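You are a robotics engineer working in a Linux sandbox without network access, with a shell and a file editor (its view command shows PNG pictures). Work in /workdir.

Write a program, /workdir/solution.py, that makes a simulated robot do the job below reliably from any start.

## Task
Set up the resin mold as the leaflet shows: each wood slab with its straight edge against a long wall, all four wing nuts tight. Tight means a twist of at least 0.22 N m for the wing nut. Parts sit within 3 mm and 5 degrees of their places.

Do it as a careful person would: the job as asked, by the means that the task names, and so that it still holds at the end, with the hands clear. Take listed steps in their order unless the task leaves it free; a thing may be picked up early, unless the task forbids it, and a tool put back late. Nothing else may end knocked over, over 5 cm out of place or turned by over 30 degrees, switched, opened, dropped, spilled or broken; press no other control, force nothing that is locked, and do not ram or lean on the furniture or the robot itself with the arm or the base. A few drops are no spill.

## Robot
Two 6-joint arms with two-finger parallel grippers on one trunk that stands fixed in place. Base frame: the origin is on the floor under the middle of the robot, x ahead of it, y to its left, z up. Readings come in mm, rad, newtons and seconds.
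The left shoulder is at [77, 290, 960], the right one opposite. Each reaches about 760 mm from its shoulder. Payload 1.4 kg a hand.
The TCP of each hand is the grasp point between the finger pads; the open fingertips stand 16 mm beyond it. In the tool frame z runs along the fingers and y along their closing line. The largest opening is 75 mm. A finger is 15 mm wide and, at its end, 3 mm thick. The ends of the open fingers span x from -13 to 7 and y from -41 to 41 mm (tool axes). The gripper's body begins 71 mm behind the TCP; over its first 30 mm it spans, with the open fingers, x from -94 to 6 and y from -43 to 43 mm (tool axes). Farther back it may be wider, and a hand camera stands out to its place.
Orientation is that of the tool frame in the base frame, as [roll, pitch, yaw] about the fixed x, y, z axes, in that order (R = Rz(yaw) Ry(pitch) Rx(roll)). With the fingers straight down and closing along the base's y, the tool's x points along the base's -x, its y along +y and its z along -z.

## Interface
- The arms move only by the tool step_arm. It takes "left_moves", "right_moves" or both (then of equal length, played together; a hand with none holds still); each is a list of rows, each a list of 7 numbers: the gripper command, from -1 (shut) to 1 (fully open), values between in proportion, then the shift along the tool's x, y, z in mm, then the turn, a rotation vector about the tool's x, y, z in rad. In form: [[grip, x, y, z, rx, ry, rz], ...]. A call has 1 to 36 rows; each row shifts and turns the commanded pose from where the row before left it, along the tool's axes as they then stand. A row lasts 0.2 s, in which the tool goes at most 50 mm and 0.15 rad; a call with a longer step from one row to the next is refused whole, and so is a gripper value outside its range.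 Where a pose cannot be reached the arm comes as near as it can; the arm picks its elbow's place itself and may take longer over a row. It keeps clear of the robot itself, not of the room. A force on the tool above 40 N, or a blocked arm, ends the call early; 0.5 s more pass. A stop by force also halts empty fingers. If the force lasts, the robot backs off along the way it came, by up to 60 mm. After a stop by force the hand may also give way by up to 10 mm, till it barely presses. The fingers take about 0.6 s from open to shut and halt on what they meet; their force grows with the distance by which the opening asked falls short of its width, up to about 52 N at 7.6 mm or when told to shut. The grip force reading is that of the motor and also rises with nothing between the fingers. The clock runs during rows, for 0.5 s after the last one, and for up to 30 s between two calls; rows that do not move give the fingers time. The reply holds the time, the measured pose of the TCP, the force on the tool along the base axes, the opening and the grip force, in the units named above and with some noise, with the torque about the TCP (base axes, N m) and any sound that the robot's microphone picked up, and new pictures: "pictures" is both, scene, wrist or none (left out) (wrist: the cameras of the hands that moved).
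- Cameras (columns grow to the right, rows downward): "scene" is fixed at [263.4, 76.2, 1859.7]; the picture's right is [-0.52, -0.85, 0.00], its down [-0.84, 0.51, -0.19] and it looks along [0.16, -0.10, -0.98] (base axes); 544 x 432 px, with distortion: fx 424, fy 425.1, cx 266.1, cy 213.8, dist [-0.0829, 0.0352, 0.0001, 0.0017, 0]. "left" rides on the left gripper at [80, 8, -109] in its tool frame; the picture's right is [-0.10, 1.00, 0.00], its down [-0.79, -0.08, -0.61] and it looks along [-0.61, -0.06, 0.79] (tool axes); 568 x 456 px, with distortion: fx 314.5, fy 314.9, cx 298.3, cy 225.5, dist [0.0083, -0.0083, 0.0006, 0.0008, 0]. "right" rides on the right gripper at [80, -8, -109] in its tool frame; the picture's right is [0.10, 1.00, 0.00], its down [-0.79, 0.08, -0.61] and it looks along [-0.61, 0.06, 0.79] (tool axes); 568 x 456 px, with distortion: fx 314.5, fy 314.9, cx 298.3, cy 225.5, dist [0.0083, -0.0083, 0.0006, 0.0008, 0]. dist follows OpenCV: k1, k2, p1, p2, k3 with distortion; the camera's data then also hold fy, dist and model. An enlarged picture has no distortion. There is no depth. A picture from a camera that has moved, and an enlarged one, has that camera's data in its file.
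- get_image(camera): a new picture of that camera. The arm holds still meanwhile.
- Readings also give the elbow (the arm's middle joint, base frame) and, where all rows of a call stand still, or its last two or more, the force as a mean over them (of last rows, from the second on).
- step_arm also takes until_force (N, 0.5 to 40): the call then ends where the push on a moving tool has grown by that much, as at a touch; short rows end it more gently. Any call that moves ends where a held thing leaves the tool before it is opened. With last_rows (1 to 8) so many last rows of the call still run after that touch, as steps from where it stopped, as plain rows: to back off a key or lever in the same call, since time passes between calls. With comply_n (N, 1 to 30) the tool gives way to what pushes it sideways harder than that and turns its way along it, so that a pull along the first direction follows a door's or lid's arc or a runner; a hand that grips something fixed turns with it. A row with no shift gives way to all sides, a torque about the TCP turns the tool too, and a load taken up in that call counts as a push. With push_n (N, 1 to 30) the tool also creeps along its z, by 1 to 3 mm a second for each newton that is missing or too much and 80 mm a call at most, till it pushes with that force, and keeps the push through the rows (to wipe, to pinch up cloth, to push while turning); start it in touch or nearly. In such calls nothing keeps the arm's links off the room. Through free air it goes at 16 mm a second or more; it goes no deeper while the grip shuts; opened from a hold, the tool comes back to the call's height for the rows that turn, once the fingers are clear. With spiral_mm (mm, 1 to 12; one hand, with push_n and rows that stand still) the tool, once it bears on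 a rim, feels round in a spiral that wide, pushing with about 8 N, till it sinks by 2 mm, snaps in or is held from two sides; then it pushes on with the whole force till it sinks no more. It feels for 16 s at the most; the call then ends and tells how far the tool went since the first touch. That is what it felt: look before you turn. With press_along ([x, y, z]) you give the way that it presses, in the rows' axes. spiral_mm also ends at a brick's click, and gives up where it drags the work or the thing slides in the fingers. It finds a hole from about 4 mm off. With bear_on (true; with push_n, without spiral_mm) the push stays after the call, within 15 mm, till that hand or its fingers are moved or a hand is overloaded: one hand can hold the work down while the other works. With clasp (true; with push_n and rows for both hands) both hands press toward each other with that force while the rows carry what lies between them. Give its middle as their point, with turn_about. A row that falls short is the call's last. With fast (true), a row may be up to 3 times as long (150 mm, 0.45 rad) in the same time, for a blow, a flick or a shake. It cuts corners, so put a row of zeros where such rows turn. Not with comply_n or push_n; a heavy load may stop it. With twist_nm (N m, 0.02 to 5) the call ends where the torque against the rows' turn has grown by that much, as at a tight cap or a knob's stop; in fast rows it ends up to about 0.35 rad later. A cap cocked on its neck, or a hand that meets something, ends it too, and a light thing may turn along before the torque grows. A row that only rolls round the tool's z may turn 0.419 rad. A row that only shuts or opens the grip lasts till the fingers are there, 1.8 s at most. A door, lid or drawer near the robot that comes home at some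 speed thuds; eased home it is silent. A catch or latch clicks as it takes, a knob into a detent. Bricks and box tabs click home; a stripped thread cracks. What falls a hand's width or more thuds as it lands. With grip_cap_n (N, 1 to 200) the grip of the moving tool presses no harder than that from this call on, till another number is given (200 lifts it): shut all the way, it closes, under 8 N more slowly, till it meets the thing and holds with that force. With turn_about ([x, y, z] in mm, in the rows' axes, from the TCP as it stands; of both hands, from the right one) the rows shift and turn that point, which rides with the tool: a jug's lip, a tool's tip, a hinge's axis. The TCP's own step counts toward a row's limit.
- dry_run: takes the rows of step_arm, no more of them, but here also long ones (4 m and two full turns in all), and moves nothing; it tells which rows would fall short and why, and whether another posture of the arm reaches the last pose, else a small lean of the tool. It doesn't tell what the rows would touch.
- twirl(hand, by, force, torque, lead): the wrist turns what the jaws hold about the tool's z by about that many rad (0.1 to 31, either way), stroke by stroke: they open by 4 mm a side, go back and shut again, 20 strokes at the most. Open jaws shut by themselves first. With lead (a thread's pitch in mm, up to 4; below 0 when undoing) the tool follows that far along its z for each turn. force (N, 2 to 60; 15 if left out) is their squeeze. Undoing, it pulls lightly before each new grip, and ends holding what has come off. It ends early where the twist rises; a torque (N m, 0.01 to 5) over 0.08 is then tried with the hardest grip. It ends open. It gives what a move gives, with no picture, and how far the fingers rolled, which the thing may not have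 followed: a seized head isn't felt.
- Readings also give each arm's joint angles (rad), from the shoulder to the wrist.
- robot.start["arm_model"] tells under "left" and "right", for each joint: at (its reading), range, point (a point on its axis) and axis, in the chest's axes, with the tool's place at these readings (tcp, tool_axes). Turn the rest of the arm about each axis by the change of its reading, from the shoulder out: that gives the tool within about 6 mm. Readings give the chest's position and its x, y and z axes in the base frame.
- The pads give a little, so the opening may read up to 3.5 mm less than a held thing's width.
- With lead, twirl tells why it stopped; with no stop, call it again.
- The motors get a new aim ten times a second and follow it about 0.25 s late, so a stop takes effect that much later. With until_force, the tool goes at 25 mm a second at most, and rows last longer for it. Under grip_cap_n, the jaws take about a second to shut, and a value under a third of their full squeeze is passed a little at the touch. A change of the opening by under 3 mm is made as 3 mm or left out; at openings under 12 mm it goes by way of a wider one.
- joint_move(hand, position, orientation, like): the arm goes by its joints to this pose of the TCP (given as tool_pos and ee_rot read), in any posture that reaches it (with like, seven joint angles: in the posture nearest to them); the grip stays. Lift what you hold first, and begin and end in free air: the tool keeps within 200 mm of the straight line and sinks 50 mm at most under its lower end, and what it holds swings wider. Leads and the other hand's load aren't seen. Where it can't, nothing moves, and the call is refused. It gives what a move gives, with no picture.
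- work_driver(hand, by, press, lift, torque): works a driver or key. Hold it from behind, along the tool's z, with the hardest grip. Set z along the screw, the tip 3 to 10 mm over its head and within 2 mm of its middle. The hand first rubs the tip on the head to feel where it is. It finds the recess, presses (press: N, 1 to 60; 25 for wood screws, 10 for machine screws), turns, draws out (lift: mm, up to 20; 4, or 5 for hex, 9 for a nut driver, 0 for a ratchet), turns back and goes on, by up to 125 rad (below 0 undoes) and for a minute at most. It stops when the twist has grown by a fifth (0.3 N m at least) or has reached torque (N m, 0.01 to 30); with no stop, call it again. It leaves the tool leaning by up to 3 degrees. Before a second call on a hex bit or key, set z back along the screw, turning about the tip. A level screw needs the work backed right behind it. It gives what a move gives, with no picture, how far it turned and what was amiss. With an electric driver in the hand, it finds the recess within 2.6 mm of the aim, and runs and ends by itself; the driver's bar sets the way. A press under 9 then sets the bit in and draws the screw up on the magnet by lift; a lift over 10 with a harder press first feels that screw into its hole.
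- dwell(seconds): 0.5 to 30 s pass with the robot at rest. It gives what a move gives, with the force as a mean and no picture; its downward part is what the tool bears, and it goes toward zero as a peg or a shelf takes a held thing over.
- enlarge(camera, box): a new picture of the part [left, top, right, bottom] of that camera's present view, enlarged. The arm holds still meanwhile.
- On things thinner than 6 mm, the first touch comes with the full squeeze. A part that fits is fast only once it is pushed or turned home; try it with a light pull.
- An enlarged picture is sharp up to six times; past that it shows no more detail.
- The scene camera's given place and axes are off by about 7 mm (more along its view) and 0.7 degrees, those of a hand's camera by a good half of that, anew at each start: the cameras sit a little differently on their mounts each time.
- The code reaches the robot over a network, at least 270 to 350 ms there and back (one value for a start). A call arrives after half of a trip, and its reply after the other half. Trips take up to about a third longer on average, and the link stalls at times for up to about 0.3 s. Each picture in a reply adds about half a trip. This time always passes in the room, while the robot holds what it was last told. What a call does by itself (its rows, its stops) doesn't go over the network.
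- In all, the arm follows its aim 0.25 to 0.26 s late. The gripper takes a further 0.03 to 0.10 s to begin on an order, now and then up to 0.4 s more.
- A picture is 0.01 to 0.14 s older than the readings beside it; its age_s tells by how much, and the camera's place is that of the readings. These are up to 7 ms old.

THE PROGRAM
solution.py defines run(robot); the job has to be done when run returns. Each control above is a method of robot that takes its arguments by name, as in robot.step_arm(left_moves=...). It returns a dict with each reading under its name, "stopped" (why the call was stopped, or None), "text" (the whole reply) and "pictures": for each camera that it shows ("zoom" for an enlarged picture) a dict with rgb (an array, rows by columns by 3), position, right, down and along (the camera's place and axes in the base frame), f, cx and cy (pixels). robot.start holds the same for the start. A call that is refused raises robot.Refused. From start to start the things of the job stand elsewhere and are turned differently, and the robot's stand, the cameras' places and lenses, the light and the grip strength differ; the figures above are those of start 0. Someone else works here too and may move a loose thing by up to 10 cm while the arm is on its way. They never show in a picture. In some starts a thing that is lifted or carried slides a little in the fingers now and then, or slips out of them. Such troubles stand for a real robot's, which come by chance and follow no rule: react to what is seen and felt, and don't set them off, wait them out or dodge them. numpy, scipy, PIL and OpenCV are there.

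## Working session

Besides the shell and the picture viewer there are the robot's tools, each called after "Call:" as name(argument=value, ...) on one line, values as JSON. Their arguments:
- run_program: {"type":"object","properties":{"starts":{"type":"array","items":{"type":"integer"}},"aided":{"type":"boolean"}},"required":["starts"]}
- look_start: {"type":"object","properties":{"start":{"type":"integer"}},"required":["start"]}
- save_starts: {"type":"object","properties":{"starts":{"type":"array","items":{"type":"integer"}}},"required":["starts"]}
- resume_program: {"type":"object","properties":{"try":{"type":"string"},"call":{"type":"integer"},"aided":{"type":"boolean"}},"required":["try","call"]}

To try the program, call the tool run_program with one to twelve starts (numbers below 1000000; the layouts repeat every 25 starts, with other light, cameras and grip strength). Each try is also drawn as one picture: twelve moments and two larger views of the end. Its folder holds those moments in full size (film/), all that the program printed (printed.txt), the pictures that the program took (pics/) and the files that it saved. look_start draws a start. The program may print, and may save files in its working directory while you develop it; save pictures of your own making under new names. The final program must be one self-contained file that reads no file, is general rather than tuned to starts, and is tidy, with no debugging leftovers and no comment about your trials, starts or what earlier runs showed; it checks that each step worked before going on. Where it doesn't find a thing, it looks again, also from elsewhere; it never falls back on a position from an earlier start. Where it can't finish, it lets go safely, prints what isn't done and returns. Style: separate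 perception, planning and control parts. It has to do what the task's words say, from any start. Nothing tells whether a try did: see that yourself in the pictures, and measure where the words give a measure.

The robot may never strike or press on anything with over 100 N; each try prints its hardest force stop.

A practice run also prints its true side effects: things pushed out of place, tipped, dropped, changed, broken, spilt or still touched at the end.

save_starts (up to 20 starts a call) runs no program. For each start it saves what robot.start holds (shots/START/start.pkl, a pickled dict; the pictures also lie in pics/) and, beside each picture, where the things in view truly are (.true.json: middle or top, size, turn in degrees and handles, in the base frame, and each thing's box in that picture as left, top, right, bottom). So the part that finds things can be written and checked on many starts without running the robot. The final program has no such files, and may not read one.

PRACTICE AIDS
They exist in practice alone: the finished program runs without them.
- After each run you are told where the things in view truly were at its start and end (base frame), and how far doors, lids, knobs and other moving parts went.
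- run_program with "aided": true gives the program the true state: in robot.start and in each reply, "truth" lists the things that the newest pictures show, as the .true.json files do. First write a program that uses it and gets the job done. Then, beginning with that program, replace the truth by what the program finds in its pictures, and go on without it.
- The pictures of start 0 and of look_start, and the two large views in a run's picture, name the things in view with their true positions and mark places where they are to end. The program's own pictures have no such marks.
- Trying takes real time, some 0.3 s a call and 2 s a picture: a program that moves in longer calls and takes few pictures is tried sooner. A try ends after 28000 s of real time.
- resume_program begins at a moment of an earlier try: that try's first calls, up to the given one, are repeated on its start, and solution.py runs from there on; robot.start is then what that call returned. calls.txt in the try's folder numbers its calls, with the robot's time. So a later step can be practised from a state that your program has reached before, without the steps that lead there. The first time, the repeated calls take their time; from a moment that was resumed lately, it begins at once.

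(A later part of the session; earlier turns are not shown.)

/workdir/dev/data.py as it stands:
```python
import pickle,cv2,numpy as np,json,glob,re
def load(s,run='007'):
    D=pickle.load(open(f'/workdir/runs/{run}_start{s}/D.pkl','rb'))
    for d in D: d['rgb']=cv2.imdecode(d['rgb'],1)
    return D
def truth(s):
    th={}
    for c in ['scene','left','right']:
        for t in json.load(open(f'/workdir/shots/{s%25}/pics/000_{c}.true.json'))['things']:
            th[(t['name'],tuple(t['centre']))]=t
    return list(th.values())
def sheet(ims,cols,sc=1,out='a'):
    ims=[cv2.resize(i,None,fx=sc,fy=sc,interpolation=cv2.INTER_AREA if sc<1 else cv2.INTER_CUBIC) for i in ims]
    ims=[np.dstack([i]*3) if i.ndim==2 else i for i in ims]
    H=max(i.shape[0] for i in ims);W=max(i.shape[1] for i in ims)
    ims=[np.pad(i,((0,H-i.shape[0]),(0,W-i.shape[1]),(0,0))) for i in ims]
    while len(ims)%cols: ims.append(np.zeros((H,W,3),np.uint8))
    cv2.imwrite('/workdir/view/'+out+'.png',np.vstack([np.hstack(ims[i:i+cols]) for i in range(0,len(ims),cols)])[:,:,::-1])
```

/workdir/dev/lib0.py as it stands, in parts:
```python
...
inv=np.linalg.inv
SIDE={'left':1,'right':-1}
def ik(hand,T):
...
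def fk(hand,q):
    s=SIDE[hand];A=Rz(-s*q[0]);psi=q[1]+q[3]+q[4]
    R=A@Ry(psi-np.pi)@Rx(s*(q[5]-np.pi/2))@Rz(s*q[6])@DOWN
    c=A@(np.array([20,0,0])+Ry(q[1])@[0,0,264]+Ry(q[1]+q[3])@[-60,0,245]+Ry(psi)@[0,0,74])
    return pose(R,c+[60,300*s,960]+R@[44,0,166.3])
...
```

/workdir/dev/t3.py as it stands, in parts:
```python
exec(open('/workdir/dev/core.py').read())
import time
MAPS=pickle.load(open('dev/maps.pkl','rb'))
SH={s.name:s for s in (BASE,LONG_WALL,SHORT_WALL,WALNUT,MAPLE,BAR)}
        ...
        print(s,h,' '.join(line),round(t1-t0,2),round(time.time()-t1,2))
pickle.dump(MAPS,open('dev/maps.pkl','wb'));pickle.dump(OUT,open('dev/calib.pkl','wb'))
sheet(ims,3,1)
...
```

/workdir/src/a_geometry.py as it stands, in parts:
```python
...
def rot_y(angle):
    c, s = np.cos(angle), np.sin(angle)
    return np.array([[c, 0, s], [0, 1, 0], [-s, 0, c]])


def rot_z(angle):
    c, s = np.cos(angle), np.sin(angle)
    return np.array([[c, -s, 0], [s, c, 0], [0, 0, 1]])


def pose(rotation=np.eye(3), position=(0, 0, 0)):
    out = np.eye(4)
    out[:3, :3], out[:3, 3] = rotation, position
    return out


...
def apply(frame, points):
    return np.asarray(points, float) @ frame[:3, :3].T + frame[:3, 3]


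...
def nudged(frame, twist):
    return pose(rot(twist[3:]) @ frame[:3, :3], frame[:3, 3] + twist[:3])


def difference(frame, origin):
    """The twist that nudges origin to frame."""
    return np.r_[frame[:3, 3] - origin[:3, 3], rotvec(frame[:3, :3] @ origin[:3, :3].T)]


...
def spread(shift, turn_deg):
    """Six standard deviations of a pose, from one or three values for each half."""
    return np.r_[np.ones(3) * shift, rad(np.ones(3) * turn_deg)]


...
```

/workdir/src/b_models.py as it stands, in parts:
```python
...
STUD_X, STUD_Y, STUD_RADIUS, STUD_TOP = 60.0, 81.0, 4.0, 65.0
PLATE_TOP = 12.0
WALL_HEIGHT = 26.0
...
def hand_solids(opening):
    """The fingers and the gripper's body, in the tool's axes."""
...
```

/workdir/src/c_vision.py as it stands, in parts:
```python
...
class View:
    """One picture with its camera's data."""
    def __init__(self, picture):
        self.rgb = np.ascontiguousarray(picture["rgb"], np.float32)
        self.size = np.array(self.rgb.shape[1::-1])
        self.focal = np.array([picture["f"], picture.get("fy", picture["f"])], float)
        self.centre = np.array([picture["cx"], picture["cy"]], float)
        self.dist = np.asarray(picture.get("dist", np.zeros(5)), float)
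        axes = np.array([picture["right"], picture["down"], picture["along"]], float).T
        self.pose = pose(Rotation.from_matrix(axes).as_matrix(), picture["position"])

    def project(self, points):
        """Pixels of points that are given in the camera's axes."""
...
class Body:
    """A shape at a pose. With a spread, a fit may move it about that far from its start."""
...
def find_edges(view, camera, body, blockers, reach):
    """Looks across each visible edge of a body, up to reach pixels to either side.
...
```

View /workdir/view/a.png

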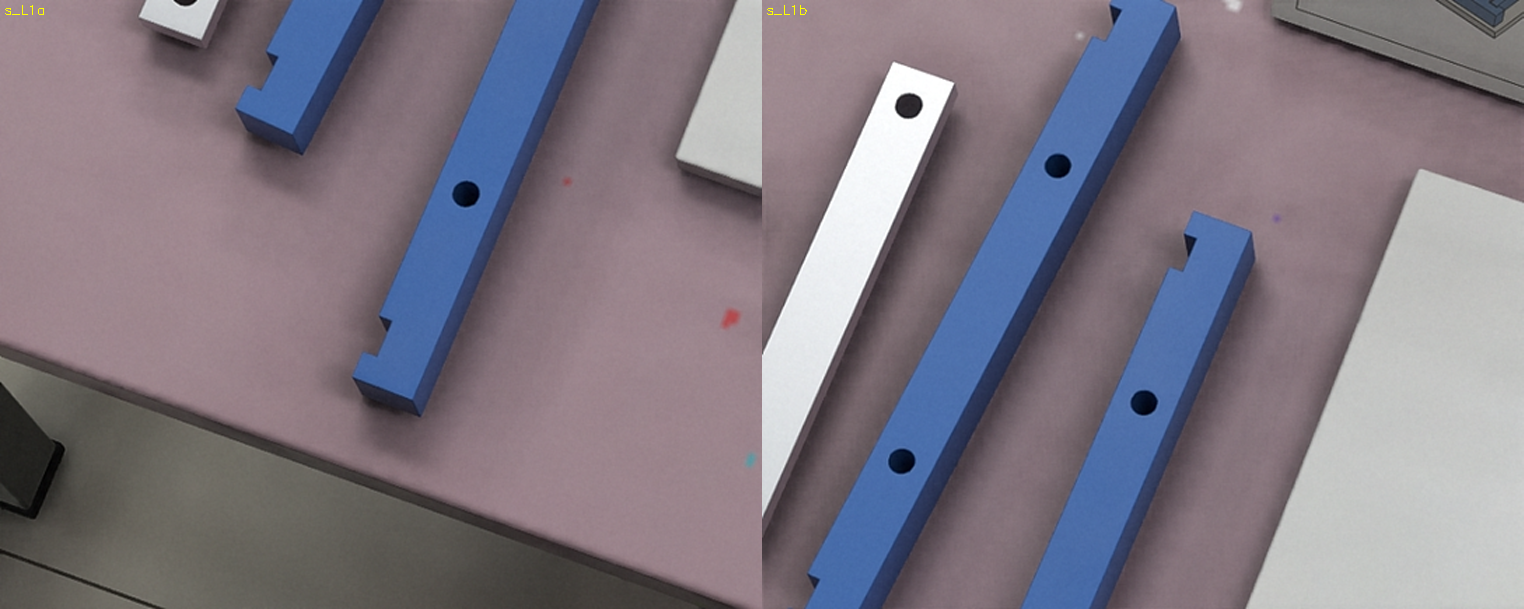

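View /workdir/view/b.png

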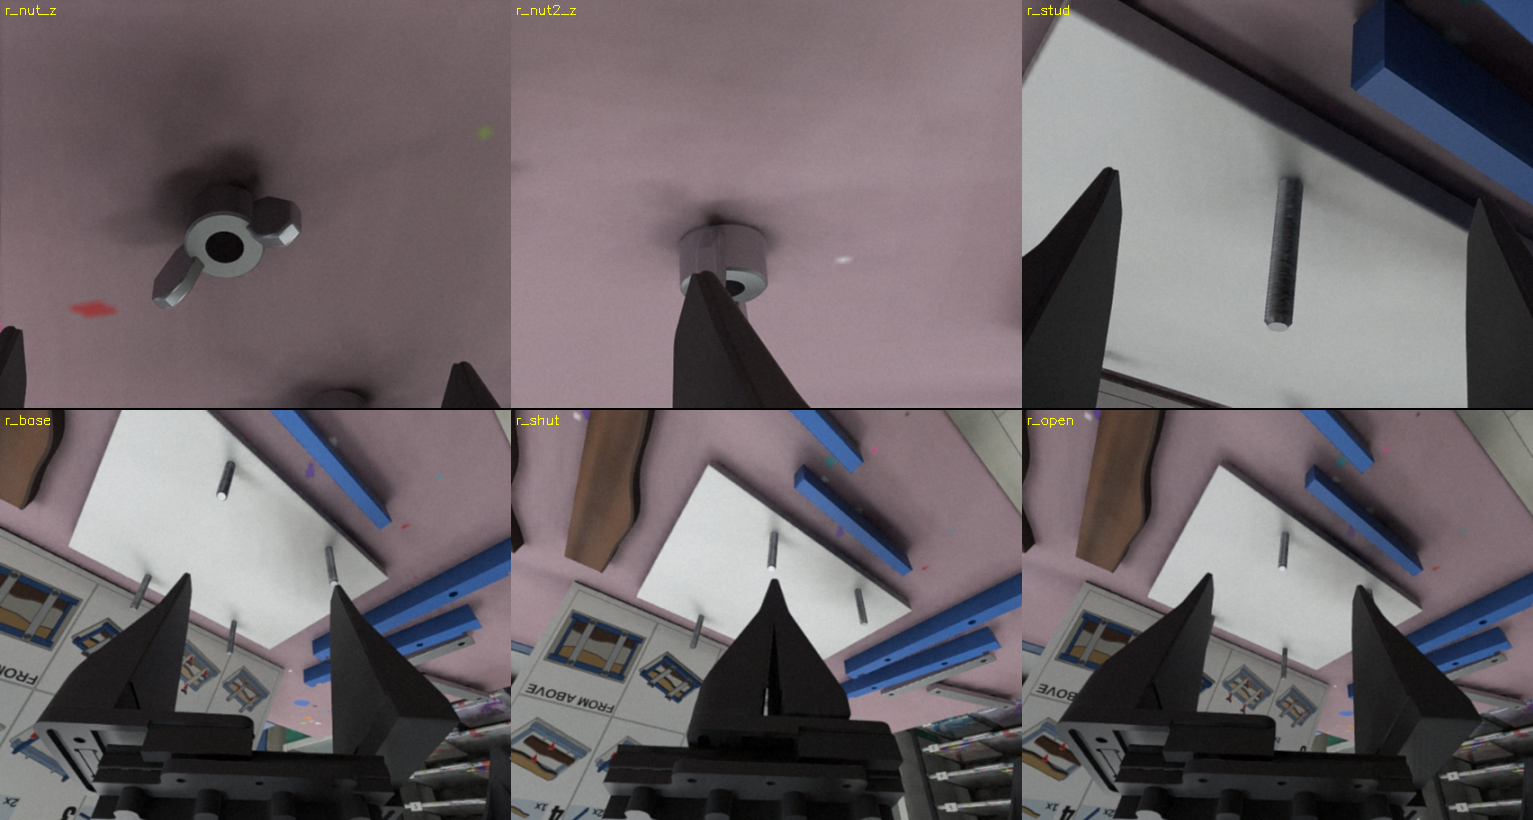

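```bash
cd /workdir; cat > dev/ba.py <<'EOF'
exec(open('/workdir/dev/core.py').read())
import scipy.sparse as sp, scipy.sparse.linalg as spl
MAPS=pickle.load(open('dev/maps.pkl','rb'));CAL=pickle.load(open('dev/calib.pkl','rb'))
SH={s.name:s for s in (BASE,LONG_WALL,SHORT_WALL,WALNUT,MAPLE,BAR)}
def basis(shape,pts):
    """dict name->(n,3) displacement per unit parameter"""
    n=len(pts);out={};nm=shape.name
    d=((pts[:,None,:]-shape.rim[None])**2).sum(2);k=d.argmin(1);rim=d.min(1)<1e-6;o=shape.outward[k]*rim[:,None]
    hole=np.zeros(n,bool)
    for x,y,r in shape.holes: hole|=np.hypot(pts[:,0]-x,pts[:,1]-y)<r+.1
    out[nm+' h']=np.outer(rim,UP)
    if shape.holes:
        out[nm+' holeR']=-o*hole[:,None];out[nm+' holeX']=np.outer(hole*np.sign(pts[:,0]),[1,0,0]);out[nm+' holeY']=np.outer(hole,[0,1,0])*(shape is LONG_WALL)
    end=rim&~hole&(np.abs(o[:,0])>.99)&(np.abs(pts[:,0])>shape.length/2-.1)
    side=rim&~hole&(np.abs(o[:,1])>.999)&(np.abs(pts[:,1])>shape.width/2-.1)
    out[nm+' len/2']=o*end[:,None]
    if shape not in (WALNUT,MAPLE): out[nm+' wid/2']=o*side[:,None]
    else: out[nm+' wavy']=o*(rim&(o[:,1]>.3))[:,None]
    if shape is LONG_WALL:
        ns=rim&~hole&~end&(np.abs(o[:,0])>.99)
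        out['notch X']=np.outer(ns*np.sign(pts[:,0]),[1,0,0]);out['notch w/2']=-o*ns[:,None];out['notch depth']=-o*(rim&~hole&~side&(o[:,1]>.99))[:,None]
    if shape is BASE:
        c=np.c_[np.sign(pts[:,0])*STUD_X,np.sign(pts[:,1])*STUD_Y,pts[:,2]]
        out['stud X']=np.outer(~rim*np.sign(pts[:,0]),[1,0,0]);out['stud Y']=np.outer(~rim*np.sign(pts[:,1]),[0,1,0]);out['stud R']=(pts-c)/STUD_RADIUS*(~rim)[:,None]
    return out
views=[];bodies={}
for s in MAPS:
    D=load(s);bodies[s]=[Body(SH[n],p) for n,p in MAPS[s]]
    for h in ('left','right'):
        ds=[d for d in D if d.get('hand')==h and d['name']!='tip']
        for d,o in zip(ds,CAL[s,h]): views.append(dict(s=s,v=View(d),T=o['true'],o=o,w=d['w']));views[-1]['v'].rgb=views[-1]['v'].rgb.astype(np.uint8)
    del D
P={};names=None
def idx(k,n=1):
    if k not in P: P[k]=(sum(len(v[1]) for v in P.values()),np.zeros(n))
    return P[k][0]
for outer,reach in enumerate((4,4,3)):
    for V in views:
        v=V['v'];raw=v.rgb;v.rgb=raw.astype(np.float32);V['M']=[]
        for b in bodies[V['s']]:
            bl=[(V['T'],hand_solids(V['w']),7.)]+[(o.pose,o.shape.solids,1.5) for o in bodies[V['s']] if o is not b]
            e=find_edges(v,V['T']@V['o']['X'],b,bl,reach+2)
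            if e is not None: V['M'].append((b,e,basis(b.shape,e[0])))
        v.rgb=raw
    for width in (2,1.4,1,.7,.6) if outer==0 else (1,.7,.6,.5):
        R=[];C=[];X=[];E=[];W=[];n0=0
        for i,V in enumerate(views):
            lens=V['T']@V['o']['X'];v=V['v']
            for b,(pts,ac,found,merit,w),B in V['M']:
                for k in B: idx(k)
                for k in ('bias','cx','cy','focal'): idx(k)
                p=pts+sum(B[k]*P[k][1][0] for k in B);world=apply(b.pose,p);loc=apply(inv(lens),world)
                px=v.project(loc);rel=px-v.centre
                px=px+[P['cx'][1][0],P['cy'][1][0]]+rel*P['focal'][1][0]/100
                err=(px*ac).sum(1,keepdims=True)+P['bias'][1][0]-found
                tr=merit/(1+(err/width)**2)**2;pk=tr.argmax(1)[:,None];err,tr=(np.take_along_axis(a,pk,1)[:,0] for a in (err,tr))
                pull=ac*v.focal/loc[:,2:];pull=np.c_[pull,-(pull*loc[:,:2]).sum(1)/loc[:,2]]@lens[:3,:3].T
                cols=[(idx(('c',i),6),-np.c_[pull,np.cross(world-V['T'][:3,3],pull)]),(idx(('b',id(b)),3),np.c_[pull,np.cross(world-b.pose[:3,3],pull)][:,[0,1,5]])]
                cols+=[(idx(k),((B[k]@b.pose[:3,:3].T)*pull).sum(1,keepdims=True)) for k in B]
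                cols+=[(idx('bias'),np.ones((len(p),1))),(idx('cx'),ac[:,:1]),(idx('cy'),ac[:,1:]),(idx('focal'),(rel*ac).sum(1,keepdims=True)/100)]
                for c0,J in cols:
                    R.append(np.repeat(np.arange(len(p))+n0,J.shape[1]));C.append(np.tile(np.arange(J.shape[1])+c0,len(p)));X.append(J.ravel())
                E.append(err);W.append(tr*w);n0+=len(p)
        N=sum(len(v[1]) for v in P.values());J=sp.csr_matrix((np.concatenate(X),(np.concatenate(R),np.concatenate(C))),shape=(n0,N));E=np.concatenate(E);W=np.concatenate(W)
        H=(J.T@sp.diags(W)@J).toarray();g=J.T@(W*E);pr=np.zeros(N);cur=np.zeros(N)
        for k,(i0,val) in P.items():
            if isinstance(k,str): pr[i0]=1e5 if k in('mold base len/2','long wall h') else .1;cur[i0]=val[0]
            else: pr[i0:i0+len(val)]=[.01,.01,.01,100,100,100] if k[0]=='c' else [.5,.5,500]
        st=-np.linalg.solve(H+np.diag(pr),g+pr*cur)
        for k,(i0,val) in P.items():
            if isinstance(k,str): val+=st[i0]
        for i,V in enumerate(views): V['T']=nudged(V['T'],st[P['c',i][0]:][:6])
        for b in sum(bodies.values(),[]):
            if ('b',id(b)) in P: a=st[P['b',id(b)][0]:][:3];b.pose=nudged(b.pose,np.array([a[0],a[1],0,0,0,a[2]]))
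    print(outer,'rms',np.sqrt((W*E*E).sum()/W.sum()),'inl',(np.abs(E)<.6).mean())
    print({k:round(float(v[1][0]),2) for k,v in P.items() if isinstance(k,str)})
for V in views: V['o']['true']=V['T']
pickle.dump(CAL,open('dev/calib2.pkl','wb'));pickle.dump({s:[(b.shape.name,b.pose) for b in B] for s,B in bodies.items()},open('dev/maps2.pkl','wb'))
EOF
time python dev/ba.py
```

```text
0 rms 0.15685931565861533 inl 0.9340089233216892
{'long wall h': 0.0, 'long wall holeR': -0.11, 'long wall holeX': 0.15, 'long wall holeY': 0.03, 'long wall len/2': 0.15, 'long wall wid/2': -0.16, 'notch X': 0.32, 'notch w/2': 0.1, 'notch depth': 0.08, 'bias': 0.06, 'cx': -0.36, 'cy': -0.53, 'focal': -0.04, 'walnut slab h': -0.11, 'walnut slab len/2': -0.04, 'walnut slab wavy': 0.03, 'short wall h': -0.38, 'short wall len/2': -0.51, 'short wall wid/2': -0.67, 'maple slab h': 0.04, 'maple slab len/2': -0.03, 'maple slab wavy': 0.15, 'mold base h': 2.68, 'mold base len/2': -0.0, 'mold base wid/2': -0.06, 'stud X': 0.17, 'stud Y': 0.21, 'stud R': -0.18, 'clamp bar h': -0.6, 'clamp bar holeR': -0.04, 'clamp bar holeX': 0.29, 'clamp bar holeY': 0.0, 'clamp bar len/2': 0.14, 'clamp bar wid/2': -0.19}
1 rms 0.13988739398888428 inl 0.9492862163127513
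{'long wall h': 0.0, 'long wall holeR': -0.1, 'long wall holeX': 0.15, 'long wall holeY': 0.03, 'long wall len/2': 0.15, 'long wall wid/2': -0.16, 'notch X': 0.32, 'notch w/2': 0.1, 'notch depth': 0.07, 'bias': 0.06, 'cx': -0.36, 'cy': -0.55, 'focal': -0.06, 'walnut slab h': -0.09, 'walnut slab len/2': -0.09, 'walnut slab wavy': -0.05, 'short wall h': -0.27, 'short wall len/2': -0.6, 'short wall wid/2': -0.69, 'maple slab h': 0.0, 'maple slab len/2': -0.01, 'maple slab wavy': 0.16, 'mold base h': 2.67, 'mold base len/2': -0.0, 'mold base wid/2': -0.07, 'stud X': 0.16, 'stud Y': 0.21, 'stud R': -0.18, 'clamp bar h': -0.58, 'clamp bar holeR': -0.07, 'clamp bar holeX': 0.28, 'clamp bar holeY': 0.0, 'clamp bar len/2': 0.13, 'clamp bar wid/2': -0.19}
2 rms 0.1389831180622852 inl 0.9507693194260358
{'long wall h': 0.0, 'long wall holeR': -0.11, 'long wall holeX': 0.14, 'long wall holeY': 0.03, 'long wall len/2': 0.15, 'long wall wid/2': -0.16, 'notch X': 0.31, 'notch w/2': 0.1, 'notch depth': 0.07, 'bias': 0.06, 'cx': -0.36, 'cy': -0.56, 'focal': -0.06, 'walnut slab h': -0.07, 'walnut slab len/2': -0.11, 'walnut slab wavy': -0.05, 'short wall h': -0.2, 'short wall len/2': -0.66, 'short wall wid/2': -0.69, 'maple slab h': 0.02, 'maple slab len/2': -0.02, 'maple slab wavy': 0.16, 'mold base h': 2.68, 'mold base len/2': -0.0, 'mold base wid/2': -0.07, 'stud X': 0.16, 'stud Y': 0.2, 'stud R': -0.18, 'clamp bar h': -0.58, 'clamp bar holeR': -0.08, 'clamp bar holeX': 0.27, 'clamp bar holeY': 0.0, 'clamp bar len/2': 0.12, 'clamp bar wid/2': -0.19}
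real	0m37.366s
user	0m36.307s
sys	0m1.027s
```

```bash
cd /workdir; sed -i 's/self.centre = np.array(\[picture\["cx"\], picture\["cy"\]\], float)/self.centre = np.array([picture["cx"], picture["cy"]], float) - 0.5/' src/c_vision.py; sed -i 's/^PLATE_TOP = 12.0/PLATE_TOP = 15.0/' src/b_models.py; sed -i "s/k in('mold base len\/2','long wall h')/k in('stud Y','long wall h','cx','cy','focal')/" dev/ba.py; python dev/ba.py | tail -2; python - <<'EOF'
import cv2,numpy as np
a=cv2.imread('/workdir/runs/005_start8/r_stud.png')[:200,330:];b=cv2.imread('/workdir/runs/005_start8/s_S.png')
a=cv2.resize(a,None,fx=3,fy=3,interpolation=cv2.INTER_CUBIC);b=cv2.resize(b,None,fx=600/b.shape[0],fy=600/b.shape[0],interpolation=cv2.INTER_CUBIC)
cv2.imwrite('/workdir/view/a.png',np.hstack([a,b]))
EOF
```

```text
2 rms 0.13888932492296752 inl 0.9500457147515972
{'long wall h': 0.0, 'long wall holeR': -0.1, 'long wall holeX': -0.01, 'long wall holeY': 0.03, 'long wall len/2': -0.19, 'long wall wid/2': -0.19, 'notch X': 0.02, 'notch w/2': 0.08, 'notch depth': 0.09, 'bias': 0.06, 'cx': 0.0, 'cy': 0.0, 'focal': -0.0, 'walnut slab h': -0.08, 'walnut slab len/2': -0.35, 'walnut slab wavy': -0.13, 'short wall h': -0.23, 'short wall len/2': -0.81, 'short wall wid/2': -0.71, 'maple slab h': -0.03, 'maple slab len/2': -0.22, 'maple slab wavy': 0.09, 'mold base h': -0.3, 'mold base len/2': -0.36, 'mold base wid/2': -0.33, 'stud X': 0.01, 'stud Y': -0.0, 'stud R': -0.18, 'clamp bar h': -0.57, 'clamp bar holeR': -0.06, 'clamp bar holeX': 0.06, 'clamp bar holeY': 0.0, 'clamp bar len/2': -0.13, 'clamp bar wid/2': -0.22}
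```

View /workdir/view/a.png

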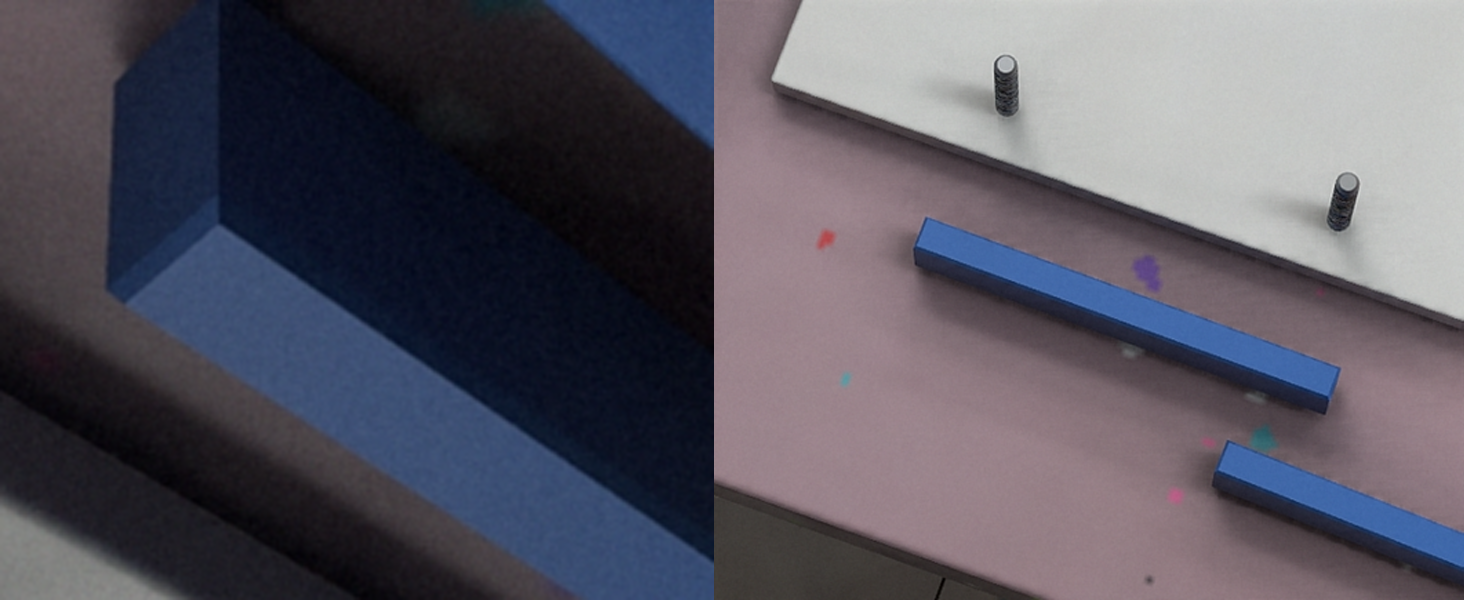

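```bash
cd /workdir; cat > dev/t4.py <<'EOF'
exec(open('/workdir/dev/core.py').read())
import lib0
CAL=pickle.load(open('dev/calib2.pkl','rb'))
def axes(hand,q):
    s=lib0.SIDE[hand];A=rot_z(-s*q[0]);psi=q[1]+q[3]+q[4];O=np.array([60,300*s,960.])
    p2=O+A@[20,0,0];p4=p2+A@rot_y(q[1])@[0,0,264];p5=p4+A@rot_y(q[1]+q[3])@[-60,0,245];p6=p5+A@rot_y(psi)@[0,0,74]
    T=lib0.fk(hand,q);y=A[:,1]
    return [(O,UP),(p2,y),(p4,y),(p5,y),(p6,A@rot_y(psi)[:,0]),(p6,T[:3,2])],T
def tw(p,a,T): return np.r_[np.cross(a,T[:3,3]-p),a]
def design(hand,o,opts):
    q=lib0.ik(hand,o['read'])[0];ax,T=axes(hand,q);R=T[:3,:3];cols=[];sig=[]
    for p,a in ax: cols.append(tw(p,a,T));sig.append(.03)
    cam=apply(T,o['X'][:3,3])
    for k in range(3): cols.append(np.r_[R[:,k],0,0,0]);sig.append(3)
    for k in range(3): cols.append(tw(cam,R[:,k],T));sig.append(.005)
    for k in range(3): cols.append(np.eye(6)[k]);sig.append(1)
    cols.append(tw(np.array([500,0,0]),UP,T));sig.append(.002)
    masses=[((ax[1][0]+ax[2][0])/2,1.0,1),((ax[2][0]+ax[3][0])/2,.8,2),(ax[4][0],.4,3),(apply(T,[-44,0,-100]),.7,5)]
    tau=[sum(m*np.cross(c-p,-UP)@a for c,m,k in masses if k>=j)*9.81e-3 for j,(p,a) in enumerate(ax)]
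    if 'flex' in opts:
        for j in range(1,6): cols.append(tw(*ax[j],T)*tau[j]);sig.append([0,.005,.01,.03,.05,.05][j])
    if 'sign' in opts:
        for j in range(3,6): cols.append(tw(*ax[j],T)*np.tanh(tau[j]/.03));sig.append(.01)
    if 'lag' in opts:
        e=np.delete(lib0.ik(hand,o['cmd'])[0]-q,2)
        for j in range(6): cols.append(tw(*ax[j],T)*np.tanh(e[j]/.003));sig.append(.01)
    if 'scale' in opts:
        qq=np.delete(q,2)
        for j in range(6): cols.append(tw(*ax[j],T)*(qq[j]-[.3,.8,1.4,1,1.57,0][j]));sig.append(.01)
    if 'geo' in opts:
        for k in (0,1): cols.append(tw(ax[0][0],np.eye(3)[k],T));sig.append(.01)
        for j in (1,2,3): 
            for d in (UP,np.cross(ax[1][1],UP)): cols.append(tw(ax[j][0],d,T));sig.append(.005)
    return np.array(cols).T,np.array(sig)
for opts in ([],['flex'],['flex','sign'],['flex','lag'],['flex','scale'],['flex','geo'],['flex','lag','sign'],['flex','lag','scale','geo','sign']):
    res=[];PP=[]
    for (s,h),L in CAL.items():
        L=[o for o in L if o['seen']>150]
        A=[design(h,o,opts) for o in L];sig=A[0][1];A=np.array([a for a,_ in A]);b=np.array([difference(o['true'],o['read']) for o in L]);w=1/spread(.5,.15)
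        def solve(m):
            J=(A[m]*w[:,None]).reshape(-1,len(sig));return np.linalg.solve(J.T@J+np.diag(1/sig**2),J.T@(b[m]*w).ravel())
        for i in range(len(L)): res.append(b[i]-A[i]@solve(np.arange(len(L))!=i))
        PP.append(solve(np.ones(len(L),bool)))
    res=np.array(res)*[1,1,1,57.3,57.3,57.3];print(opts,'LOO rms',np.sqrt((res**2).mean(0)),'med',np.median(np.abs(res),0)*1.48)
    if opts in (['flex'],['flex','lag','sign']):
        PP=np.array(PP);sc=np.where(sig<.1,1000,1);np.set_printoptions(precision=1,linewidth=220);print(PP*sc);np.set_printoptions(precision=2)
EOF
python dev/t4.py
```

```text
[] LOO rms [0.76 1.26 1.21 0.33 0.26 0.15] med [0.67 1.16 1.01 0.34 0.2  0.16]
['flex'] LOO rms [0.69 1.16 1.12 0.31 0.29 0.15] med [0.6  1.   0.89 0.3  0.22 0.16]
[[ -2.6  -9.  -13.5  14.4 -27.5  -4.5   0.2  -0.4   1.2   1.5   2.1   0.    3.8  -3.4  -0.3   1.3   1.    5.4  11.7  -5.1   0. ]
 [  2.  -52.8  17.1 -43.4 -16.2 -37.5   1.7   2.9   6.5   3.2   2.2  -2.1  -4.9  -1.2  -0.8  -3.8   3.3   1.6  15.   21.   -0. ]
 [  4.  -29.1  13.   -9.7   4.9 -23.2  -5.3   2.2   9.9   1.7   3.5  -1.5  -1.1  -0.1  -0.2   1.5   2.   -1.2  19.7  11.4  -0. ]
 [  6.9 -33.7  13.  -25.7   4.  -42.2   0.8   2.1   1.4   0.8  -7.6  -1.9  -0.5   0.6   0.7  -1.7   2.3   3.8  -4.9 -12.1  -0. ]
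 [-14.3 -24.4  12.4  -3.1 -39.1  41.5   3.3  -4.7  -3.    5.4   2.1   2.8   1.3  -2.8  -0.7   3.3   2.   -0.9  13.4 -30.4   0. ]
 [ 16.8 -30.7  -1.1 -28.6  31.5  54.8  -3.3   1.1   8.3   9.    3.    1.2  -4.6  -1.8  -1.1  -2.2   2.3   2.5  10.3  -5.8   0. ]
 [  8.6 -11.2 -21.9  10.2   4.1 -32.7   0.3  -4.3   2.2  -0.1  -1.3   0.6   3.7  -0.5  -0.6  -3.6   0.9   9.    7.2  44.7   0. ]
 [-10.9 -40.4  28.7 -35.2 -49.4  -7.3   4.    2.6   2.1   1.4   1.1  -1.2  -5.4  -3.9  -0.1   0.3   3.6  -3.1  16.9  -3.1  -0. ]
 [  3.1 -18.6  -3.5  -2.3   9.5  61.7   4.1  -0.4  -4.9  -1.1   0.6   1.9   2.3  -1.2  -0.3  -0.7   1.5   3.8   9.8  30.4   0. ]
 [  9.  -29.   11.6  -9.1  22.8 -53.7  -1.7  -1.2   2.3   4.4  -3.7  -1.    2.2   2.3   0.   -1.3   2.3   1.3  12.7  11.1   0. ]
 [-14.9 -30.4   1.8 -60.3  -3.9  29.4  -3.8   2.2  -0.2   7.2  -4.7  -0.  -10.8   2.7  -1.3   8.1   2.4   2.9   0.9   1.    0. ]
 [  3.7 -23.3   8.8  23.8  18.2  -9.2   3.8   0.6  -4.3  -1.   -0.6  -0.6   5.6   1.8  -0.3   3.6   1.9  -0.2  21.7  16.4  -0. ]]
['flex', 'sign'] LOO rms [0.95 1.22 1.12 0.32 0.34 0.15] med [0.56 1.06 0.89 0.28 0.23 0.16]
['flex', 'lag'] LOO rms [0.79 1.18 1.29 0.34 0.3  0.15] med [0.56 0.98 0.85 0.27 0.22 0.13]
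['flex', 'scale'] LOO rms [0.8  1.14 1.13 0.32 0.27 0.19] med [0.61 1.   0.91 0.29 0.2  0.19]
['flex', 'geo'] LOO rms [0.65 1.07 0.79 0.17 0.23 0.15] med [0.55 1.01 0.39 0.1  0.16 0.16]
['flex', 'lag', 'sign'] LOO rms [1.05 1.26 1.31 0.35 0.36 0.15] med [0.59 1.08 0.85 0.27 0.23 0.13]
[[ -2.7  -4.  -17.4  14.7 -27.4  -3.4   0.1  -0.2   1.1   1.4   2.   -0.    3.3  -3.3  -0.3   1.9   0.6   6.    8.4  -1.7   0.    0.9  -0.8   0.    1.8  -0.5  -0.9  -0.2   0.4   0.5]
 [  2.2 -44.2  17.7 -43.7 -16.4 -37.8   1.7   2.9   6.1   3.5   2.5  -2.1  -5.5  -1.4  -0.8  -4.1   3.    0.8  14.   -1.4  -0.    0.3   1.4  -0.   -1.7  -3.7  -0.1  -0.1  -0.6  -0.1]
 [  4.6 -26.   13.7 -11.3   4.8 -22.7  -5.1   2.3   9.5   1.8   2.9  -1.5  -1.1  -0.2  -0.2   1.7   1.8  -1.5  14.1   4.8  -0.    2.6  -1.6  -0.    1.6   0.1  -0.3  -0.3  -0.9   0. ]
 [  7.6 -34.3  10.5 -22.8   4.  -42.    1.    1.7   1.4   2.8  -7.5  -1.8  -0.8   1.    0.4  -2.8   2.4   4.1   9.  -10.4   0.   -4.8   0.5   0.    2.   -0.3   1.   -2.7   2.3   2.7]
 [-13.1 -18.9   3.9   1.1 -38.4  43.    3.1  -4.9  -2.8   4.9  -0.6   2.9   0.6  -2.8  -0.9   4.    1.8  -0.1  12.9  -3.7   0.    0.2  -5.2   0.    2.3  -0.5  -0.3   0.4  -2.5   1.3]
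 [ 16.7 -27.3  -3.1 -28.8  31.4  54.7  -3.3   1.1   8.2   9.3   2.2   1.2  -4.9  -1.9  -1.1  -2.4   2.    2.9   9.8  -4.2   0.   -0.5  -2.7   0.   -0.2  -0.   -0.7  -0.7  -1.9  -0.9]
 [  8.2  -6.2 -23.3   6.6   3.3 -33.1   0.4  -4.2   2.1   0.    0.5   0.5   3.2  -0.1  -0.5  -3.7   0.9   7.5   6.1  16.9   0.    1.2   6.6   0.    2.3  -2.6   4.9  -2.5  -2.6   1.8]
 [-11.2 -25.4  12.2 -37.4 -49.6  -7.7   4.    2.5   1.4   2.4   1.9  -1.2  -5.7  -3.9   0.2  -0.1   2.5   1.4   9.3   6.6  -0.    0.9   0.9  -0.   -0.5  -6.7  -0.3  -0.7   1.8  -1.4]
 [  3.8 -10.7  -7.8  -5.3   9.4  62.2   4.4  -0.3  -5.4  -1.1   0.9   1.9   2.4  -1.3   0.1  -0.6   0.8   5.3   6.    8.    0.    1.5   1.6   0.    1.7  -2.5  -0.6  -0.3  -0.3   0.7]
 [  3.3 -24.3   9.3  -8.9  21.8 -57.   -1.4  -1.2   2.5   4.1  -3.7  -1.1   1.7   2.1   0.5  -1.6   2.    1.2   8.4  11.6  -0.    1.6  -2.5  -0.   -6.1  -0.3  -0.5  -0.7   0.1  -3.3]
 [-15.4 -26.7  -7.2 -62.1  -3.3  29.1  -4.1   2.1  -0.4   7.4  -5.3   0.  -11.    2.8  -0.8   8.2   2.3   5.7  -7.1   2.4   0.    1.8  -2.    0.    1.8  -1.8   0.2   1.1   1.5   1.3]
 [  3.8 -20.7   5.5  23.6  18.2  -9.6   3.8   0.6  -4.3  -1.4  -0.8  -0.6   5.6   1.9  -0.3   3.4   1.8   0.8  15.6   1.   -0.    1.9   1.   -0.   -1.1  -1.5  -1.4  -0.9   1.2  -0. ]]
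['flex', 'lag', 'scale', 'geo', 'sign'] LOO rms [0.97 1.14 0.87 0.21 0.31 0.17] med [0.47 0.98 0.46 0.11 0.15 0.16]
```

```bash
cd /workdir; cat > dev/t5.py <<'EOF'
src=open('/workdir/dev/t4.py').read().split('for opts in')[0].replace("        for j in (1,2,3): \n            for d in (UP,np.cross(ax[1][1],UP)): cols.append(tw(ax[j][0],d,T));sig.append(.005)\n","")
exec(src)
np.set_printoptions(precision=1,linewidth=220)
allr=[]
for (s,h),L in CAL.items():
    L=[o for o in L if o['seen']>150];opts=['flex','geo']
    A=[design(h,o,opts) for o in L];sig=A[0][1];A=np.array([a for a,_ in A]);b=np.array([difference(o['true'],o['read']) for o in L])
    Wi=[np.linalg.inv(np.diag(spread(.2,.05)**2)+a[:,:6]@a[:,:6].T*.0025**2) for a in A]
    x=np.linalg.solve(sum(a.T@w@a for a,w in zip(A,Wi))+np.diag(1/sig**2),sum(a.T@w@c for a,w,c in zip(A,Wi,b)))
    print(s,h,x*np.where(sig<.1,1000,1))
    for o,a,w,c in zip(L,A,Wi,b):
        r=c-a@x;j=.0025**2*a[:,:6].T@w@r;e=np.delete(lib0.ik(h,o['cmd'])[0]-lib0.ik(h,o['read'])[0],2)
        allr.append(np.r_[j*1000,(r-a[:,:6]@j)*[1,1,1,1000,1000,1000]])
        if s in(0,) or (s,h)==(16,'left'): print('    ',j*1000,(r-a[:,:6]@j)*[1,1,1,1000,1000,1000],e*1000)
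print(np.std(allr,0))
EOF
python dev/t5.py
```

```text
0 left [ -4.2   6.7   0.4  15.2 -21.7  -8.4   0.2   0.    1.5   1.5   2.1  -0.2   3.   -2.2   0.1   0.2   0.6   0.3  12.1  14.6  -0.    2.5 -11. ]
     [ 0.9 -0.6  0.   1.7  0.5 -0.2] [0.  0.  0.  0.1 0.3 0. ] [ -0.3  -0.2  13.4 -13.9   4.1  -3.2]
     [-0.4 -0.4  0.2  1.2  1.2 -1.2] [ 0.  -0.   0.  -0.1  0.2  0.1] [ 0.4  7.6 16.9 -6.9  5.8 -4.6]
     [ 1.1  0.7 -0.1 -0.9 -1.6  0.5] [ 0.   0.  -0.   0.  -0.2  0. ] [  0.2   6.4 -10.7   3.3  -1.7   1.6]
     [ 3.8 -0.7 -0.2  0.5  0.8  2.2] [ 0.1  0.1  0.  -0.1  0.3 -0.4] [ 8.9 19.2  2.6 -1.1  9.7 -2.1]
     [-1.6 -0.1 -0.3  0.5 -0.1  0.6] [ 0.  -0.   0.   0.1  0.1 -0.1] [ -1.3  15.8   9.3 -11.3  -1.5   5.6]
     [ 2.6 -0.3 -0.4 -0.5 -2.1  0.1] [ 0.   0.  -0.   0.1 -0.1  0.1] [ 1.7  5.8 17.  -9.3 -0.1  1.5]
     [-1.8  0.3  0.5 -1.5  1.2 -0.5] [-0.  -0.  -0.  -0.1 -0.3  0. ] [ 2.  13.8  6.4 -9.8  8.6 -5.3]
     [-1.4  0.6 -0.4 -1.9 -0.2  0.4] [ 0.  -0.  -0.   0.1 -0.2 -0.1] [ 3.6 13.3 -0.8 -3.1 -4.6  1.2]
     [ 0.6  0.2 -0.1  0.3 -1.1 -0.2] [ 0.  -0.   0.   0.2  0.1  0.1] [  5.6  -3.9  31.1 -20.8   9.   -0.7]
     [-1.8 -0.6 -0.4  1.7 -0.8  0.7] [ 0.  -0.   0.   0.3  0.2 -0.1] [  1.8   7.8  25.5 -19.8  -0.9   6.4]
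     [-0.   0.7 -0.2  0.  -0.  -0.9] [ 0.  -0.   0.   0.1  0.2  0.1] [-2.2  2.2  4.6 -7.2 -1.2 -3.6]
     [ 0.6 -0.4  0.5  0.3  1.  -0.7] [-0.   0.   0.  -0.1 -0.   0.1] [ 4.   9.6  6.9 -3.5  4.8  2.1]
     [-1.5 -0.3 -0.7  1.   0.9 -0.2] [ 0.  -0.   0.   0.1  0.2 -0. ] [  1.1   2.2  20.4 -21.5  -4.9  -2.2]
     [-2.6  0.8  0.1 -1.2  0.5 -0.7] [-0.  -0.1 -0.   0.  -0.2  0.1] [  0.3   6.1  28.  -28.    5.    4.4]
     [ 1.6  0.1  1.3 -1.1 -0.4 -0. ] [-0.   0.  -0.  -0.2 -0.3  0. ] [  6.3  16.8   8.5 -10.7   5.    3. ]
0 right [  1.7 -30.5  -4.7 -43.  -17.  -38.6   1.6   2.9   6.1   4.1   2.1  -2.1  -6.6  -1.8  -0.8  -4.7   1.9   5.3  16.6   4.7   0.    1.6  -6.2]
     [ 1.  -0.6  0.5 -1.3  0.4  1.3] [-0.1 -0.  -0.   0.1 -0.4 -0.2] [ -4.3  13.3 -20.    4.7   1.1  -1.5]
     [ 1.7  1.2 -2.   2.1  0.2 -0.7] [ 0.1  0.   0.1 -0.2  0.7 -0. ] [-0.2  5.1  0.   3.7  1.   1.4]
     [-1.5 -1.8 -2.   1.7  0.1 -0.8] [ 0.  -0.   0.1 -0.2  0.4  0.2] [ 2.4  8.5  9.4 -7.3 -3.9  4.6]
     [ 0.7  0.5  2.9 -1.4 -0.7  1.4] [-0.2 -0.  -0.1  0.3 -0.8 -0.1] [ 4.2 10.7  4.7 -0.8 -1.2  0.1]
     [-0.5  0.5  1.  -0.8  0.6  0.8] [-0.  -0.  -0.   0.2 -0.3 -0.1] [ 0.8  2.3 -1.4  1.3 -1.4  2.2]
     [-0.5  1.8 -2.7  3.4 -3.8 -3.2] [ 0.1 -0.1  0.1  0.6  1.1  0.4] [-3.7  9.7  1.8  1.9 -0.7 -4. ]
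     [-1.  -0.7  1.1 -1.2  0.4  0.3] [-0.1 -0.  -0.   0.2 -0.5 -0. ] [ 1.1  9.   7.4 -4.5 -2.4  4.7]
     [-0.9 -0.2 -1.2  1.5  0.1 -0.1] [ 0.   0.   0.1 -0.3  0.4  0.1] [ 3.5 11.4  4.4 -3.2 -3.9  3.4]
     [ 1.4 -0.5  2.2 -1.3 -1.1 -0.1] [-0.2 -0.  -0.1  0.2 -0.9 -0.1] [ -0.6  19.3 -17.1   7.9   1.3  -2.1]
     [ 3.5 -1.5  0.8 -1.9  3.6 -1.5] [-0.1  0.  -0.  -0.6 -0.6 -0.1] [-5.9 10.3  9.6 -4.5 -8.5  1.3]
     [-3.2  0.6  0.5  0.2 -1.9 -0.8] [ 0.  -0.1 -0.   0.4  0.1  0. ] [ 5.2 10.4  5.9 -3.   1.1 -0.7]
     [ 0.3 -1.2 -0.1 -1.2  1.9  3. ] [-0.1  0.  -0.  -0.1 -0.4 -0.5] [ 2.2  8.8  0.2  3.2  0.5 -0.1]
     [ 0.8 -0.1 -1.8  1.2 -0.6 -1.8] [ 0.1 -0.   0.1  0.   0.5  0.3] [-4.3  9.9  5.9 -1.6 -5.3  6.7]
     [-2.4 -0.7  2.8 -3.5  0.6  1.5] [-0.1 -0.  -0.1 -0.  -1.1 -0.1] [ 3.7 18.   1.5 -6.8  2.9  1.9]
     [ 0.7  2.6 -2.2  2.2 -0.1  0.4] [ 0.2  0.1  0.1 -0.6  0.9  0.1] [-0.1 13.   2.  -2.2 -3.   0.5]
9 left [  1.9  -5.7  14.3  -8.4   6.2 -25.3  -5.5   2.4  11.7   1.1   3.4  -1.7  -2.5   0.7   0.4   1.8   1.6  -3.3  29.7   4.6   0.    1.2 -18.9]
9 right [  4.8 -28.8  16.9 -25.1   5.2 -46.8   0.8   1.9   2.9   0.1  -5.9  -2.   -3.    0.2   2.2  -4.    1.5   0.6  -3.  -45.4   0.   -2.3   5.9]
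10 left [-16.4  12.2  -0.7   0.2 -37.2  38.6   3.5  -4.3  -2.4   4.8  -2.    2.6  -0.2  -1.7  -0.    3.2   1.3   0.5   9.7   0.7   0.   -2.9 -24.7]
10 right [ 17.3   0.9  -2.6 -29.3  25.2  57.2  -2.8   1.    7.4  10.7   1.2   1.3  -6.   -3.   -1.3  -1.8   1.    0.6  11.9   8.7   0.   -0.6 -16. ]
16 left [  8.   15.9  -4.9  14.1  10.5 -35.5   0.4  -4.1   3.   -0.4  -3.8   0.4   2.3   0.7  -0.4  -4.    0.6   2.1   9.3  25.2  -0.    0.2 -20.1]
     [ 0.7 -1.1  2.4 -0.5 -0.1 -0.2] [-0.1  0.1 -0.1 -0.5 -0.7  0. ] [ -1.2   1.1  10.7 -17.5   1.8  -2. ]
     [-2.1  0.6 -0.5  1.3 -0.9  0.8] [ 0.1 -0.1  0.   0.5  0.5 -0.1] [-1.  11.   5.3 -6.5 -2.4  4.1]
     [-2.7 -0.6 -0.  -0.7 -0.1 -0.1] [-0.  -0.  -0.   0.2 -0.2  0.1] [-3.2 11.3  7.5 -5.6 -4.2  1.1]
     [ 3.2 -0.5  0.2 -2.   2.1 -0.4] [-0.1  0.  -0.  -0.4 -0.5  0.1] [  2.3   8.7  14.9 -10.6   6.8  -8.9]
     [ 2.2  0.3  0.6  0.4 -1.6 -1.1] [-0.   0.  -0.   0.1 -0.1  0.2] [ -0.4   9.2  14.8 -12.6   1.1  -4.7]
     [ 1.2 -0.4 -0.7  1.2  0.6 -0.1] [ 0.   0.   0.   0.   0.3 -0. ] [  3.7   6.4  19.4 -17.2   0.2  -4.7]
     [-2.6  0.3 -0.3 -0.7  1.6 -0.6] [-0.  -0.1 -0.  -0.  -0.1  0.1] [ -0.4   7.3  11.8 -14.7  -0.2  -0.6]
     [ 1.2  0.3  0.2 -1.6 -1.  -1. ] [-0.   0.  -0.  -0.2 -0.4  0.1] [  2.3   5.7  18.8 -18.7  -3.3   3.3]
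     [-2.2 -0.  -0.8  0.7  0.   0.9] [ 0.  -0.   0.   0.2  0.3 -0.1] [-4.6  6.4  4.3 -0.6 -4.4  1. ]
     [-1.9 -0.4 -1.7  2.2  0.2 -1.6] [ 0.1 -0.1  0.1  0.1  0.9  0.2] [ -1.3   5.8  17.8 -15.2  -1.5  -1.1]
     [ 0.8  0.9 -0.3 -0.2 -0.2 -0.4] [ 0.  -0.  -0.   0.1  0.1  0.1] [ -1.6   6.3  13.5 -13.4   4.   -0.9]
     [-1.1  0.9 -1.2  0.6  1.1  2.1] [ 0.1  0.   0.  -0.1  0.4 -0.3] [ -6.8  16.1   4.8 -10.4  -4.6  -2.4]
     [ 2.8  0.3 -0.2 -0.7 -1.1  1.4] [ 0.   0.  -0.  -0.  -0.1 -0.1] [  5.2   8.4  18.9 -15.9   1.7   6.5]
     [-1.8 -0.5  0.3  0.3  0.4  0.3] [-0.  -0.   0.   0.  -0.1 -0. ] [-5.  13.   8.4 -9.7  1.4 -1.1]
     [ 2.4  0.1  1.9 -0.1 -0.9 -0.2] [-0.   0.1 -0.  -0.3 -0.2 -0. ] [ -0.2   5.6  18.8 -17.5   1.8  -7.1]
16 right [-14.2  -7.    7.2 -36.6 -63.3  -9.    4.1   2.3   2.    2.7   0.3  -1.1  -6.2  -3.7   0.2  -0.9   1.7   2.   16.9   2.6  -0.   -6.8 -21.4]
18 left [  2.2   8.3  -2.1  -2.5  13.4  59.4   3.9  -0.3  -5.2  -0.7  -0.7   1.8   1.2  -0.3   0.1  -0.9   0.6   2.4   6.9  17.2   0.    1.2 -16. ]
18 right [  7.6  -6.5  -4.8  -6.2  17.8 -55.1  -1.7  -1.4   2.5   4.6  -2.8  -1.   -0.1   1.3   0.3  -2.5   1.7   2.   14.3  10.1   0.    0.6 -10.7]
22 left [-15.   -0.6   2.5 -62.9   2.2  28.2  -3.3   2.3  -1.1   6.1  -3.7  -0.1 -13.    4.   -0.9   8.5   0.7  -0.3   5.7   4.8   0.    3.9  -8.1]
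22 right [  3.6   6.2 -11.4  22.8  12.6  -8.4   3.7   0.1  -5.9  -1.1  -0.1  -0.4   4.4   1.2  -0.6   3.3   0.9   4.   13.    1.7  -0.    0.8 -16.6]
[2.5 1.8 1.6 2.4 2.7 2.6 0.1 0.1 0.1 0.5 0.7 0.3]
```

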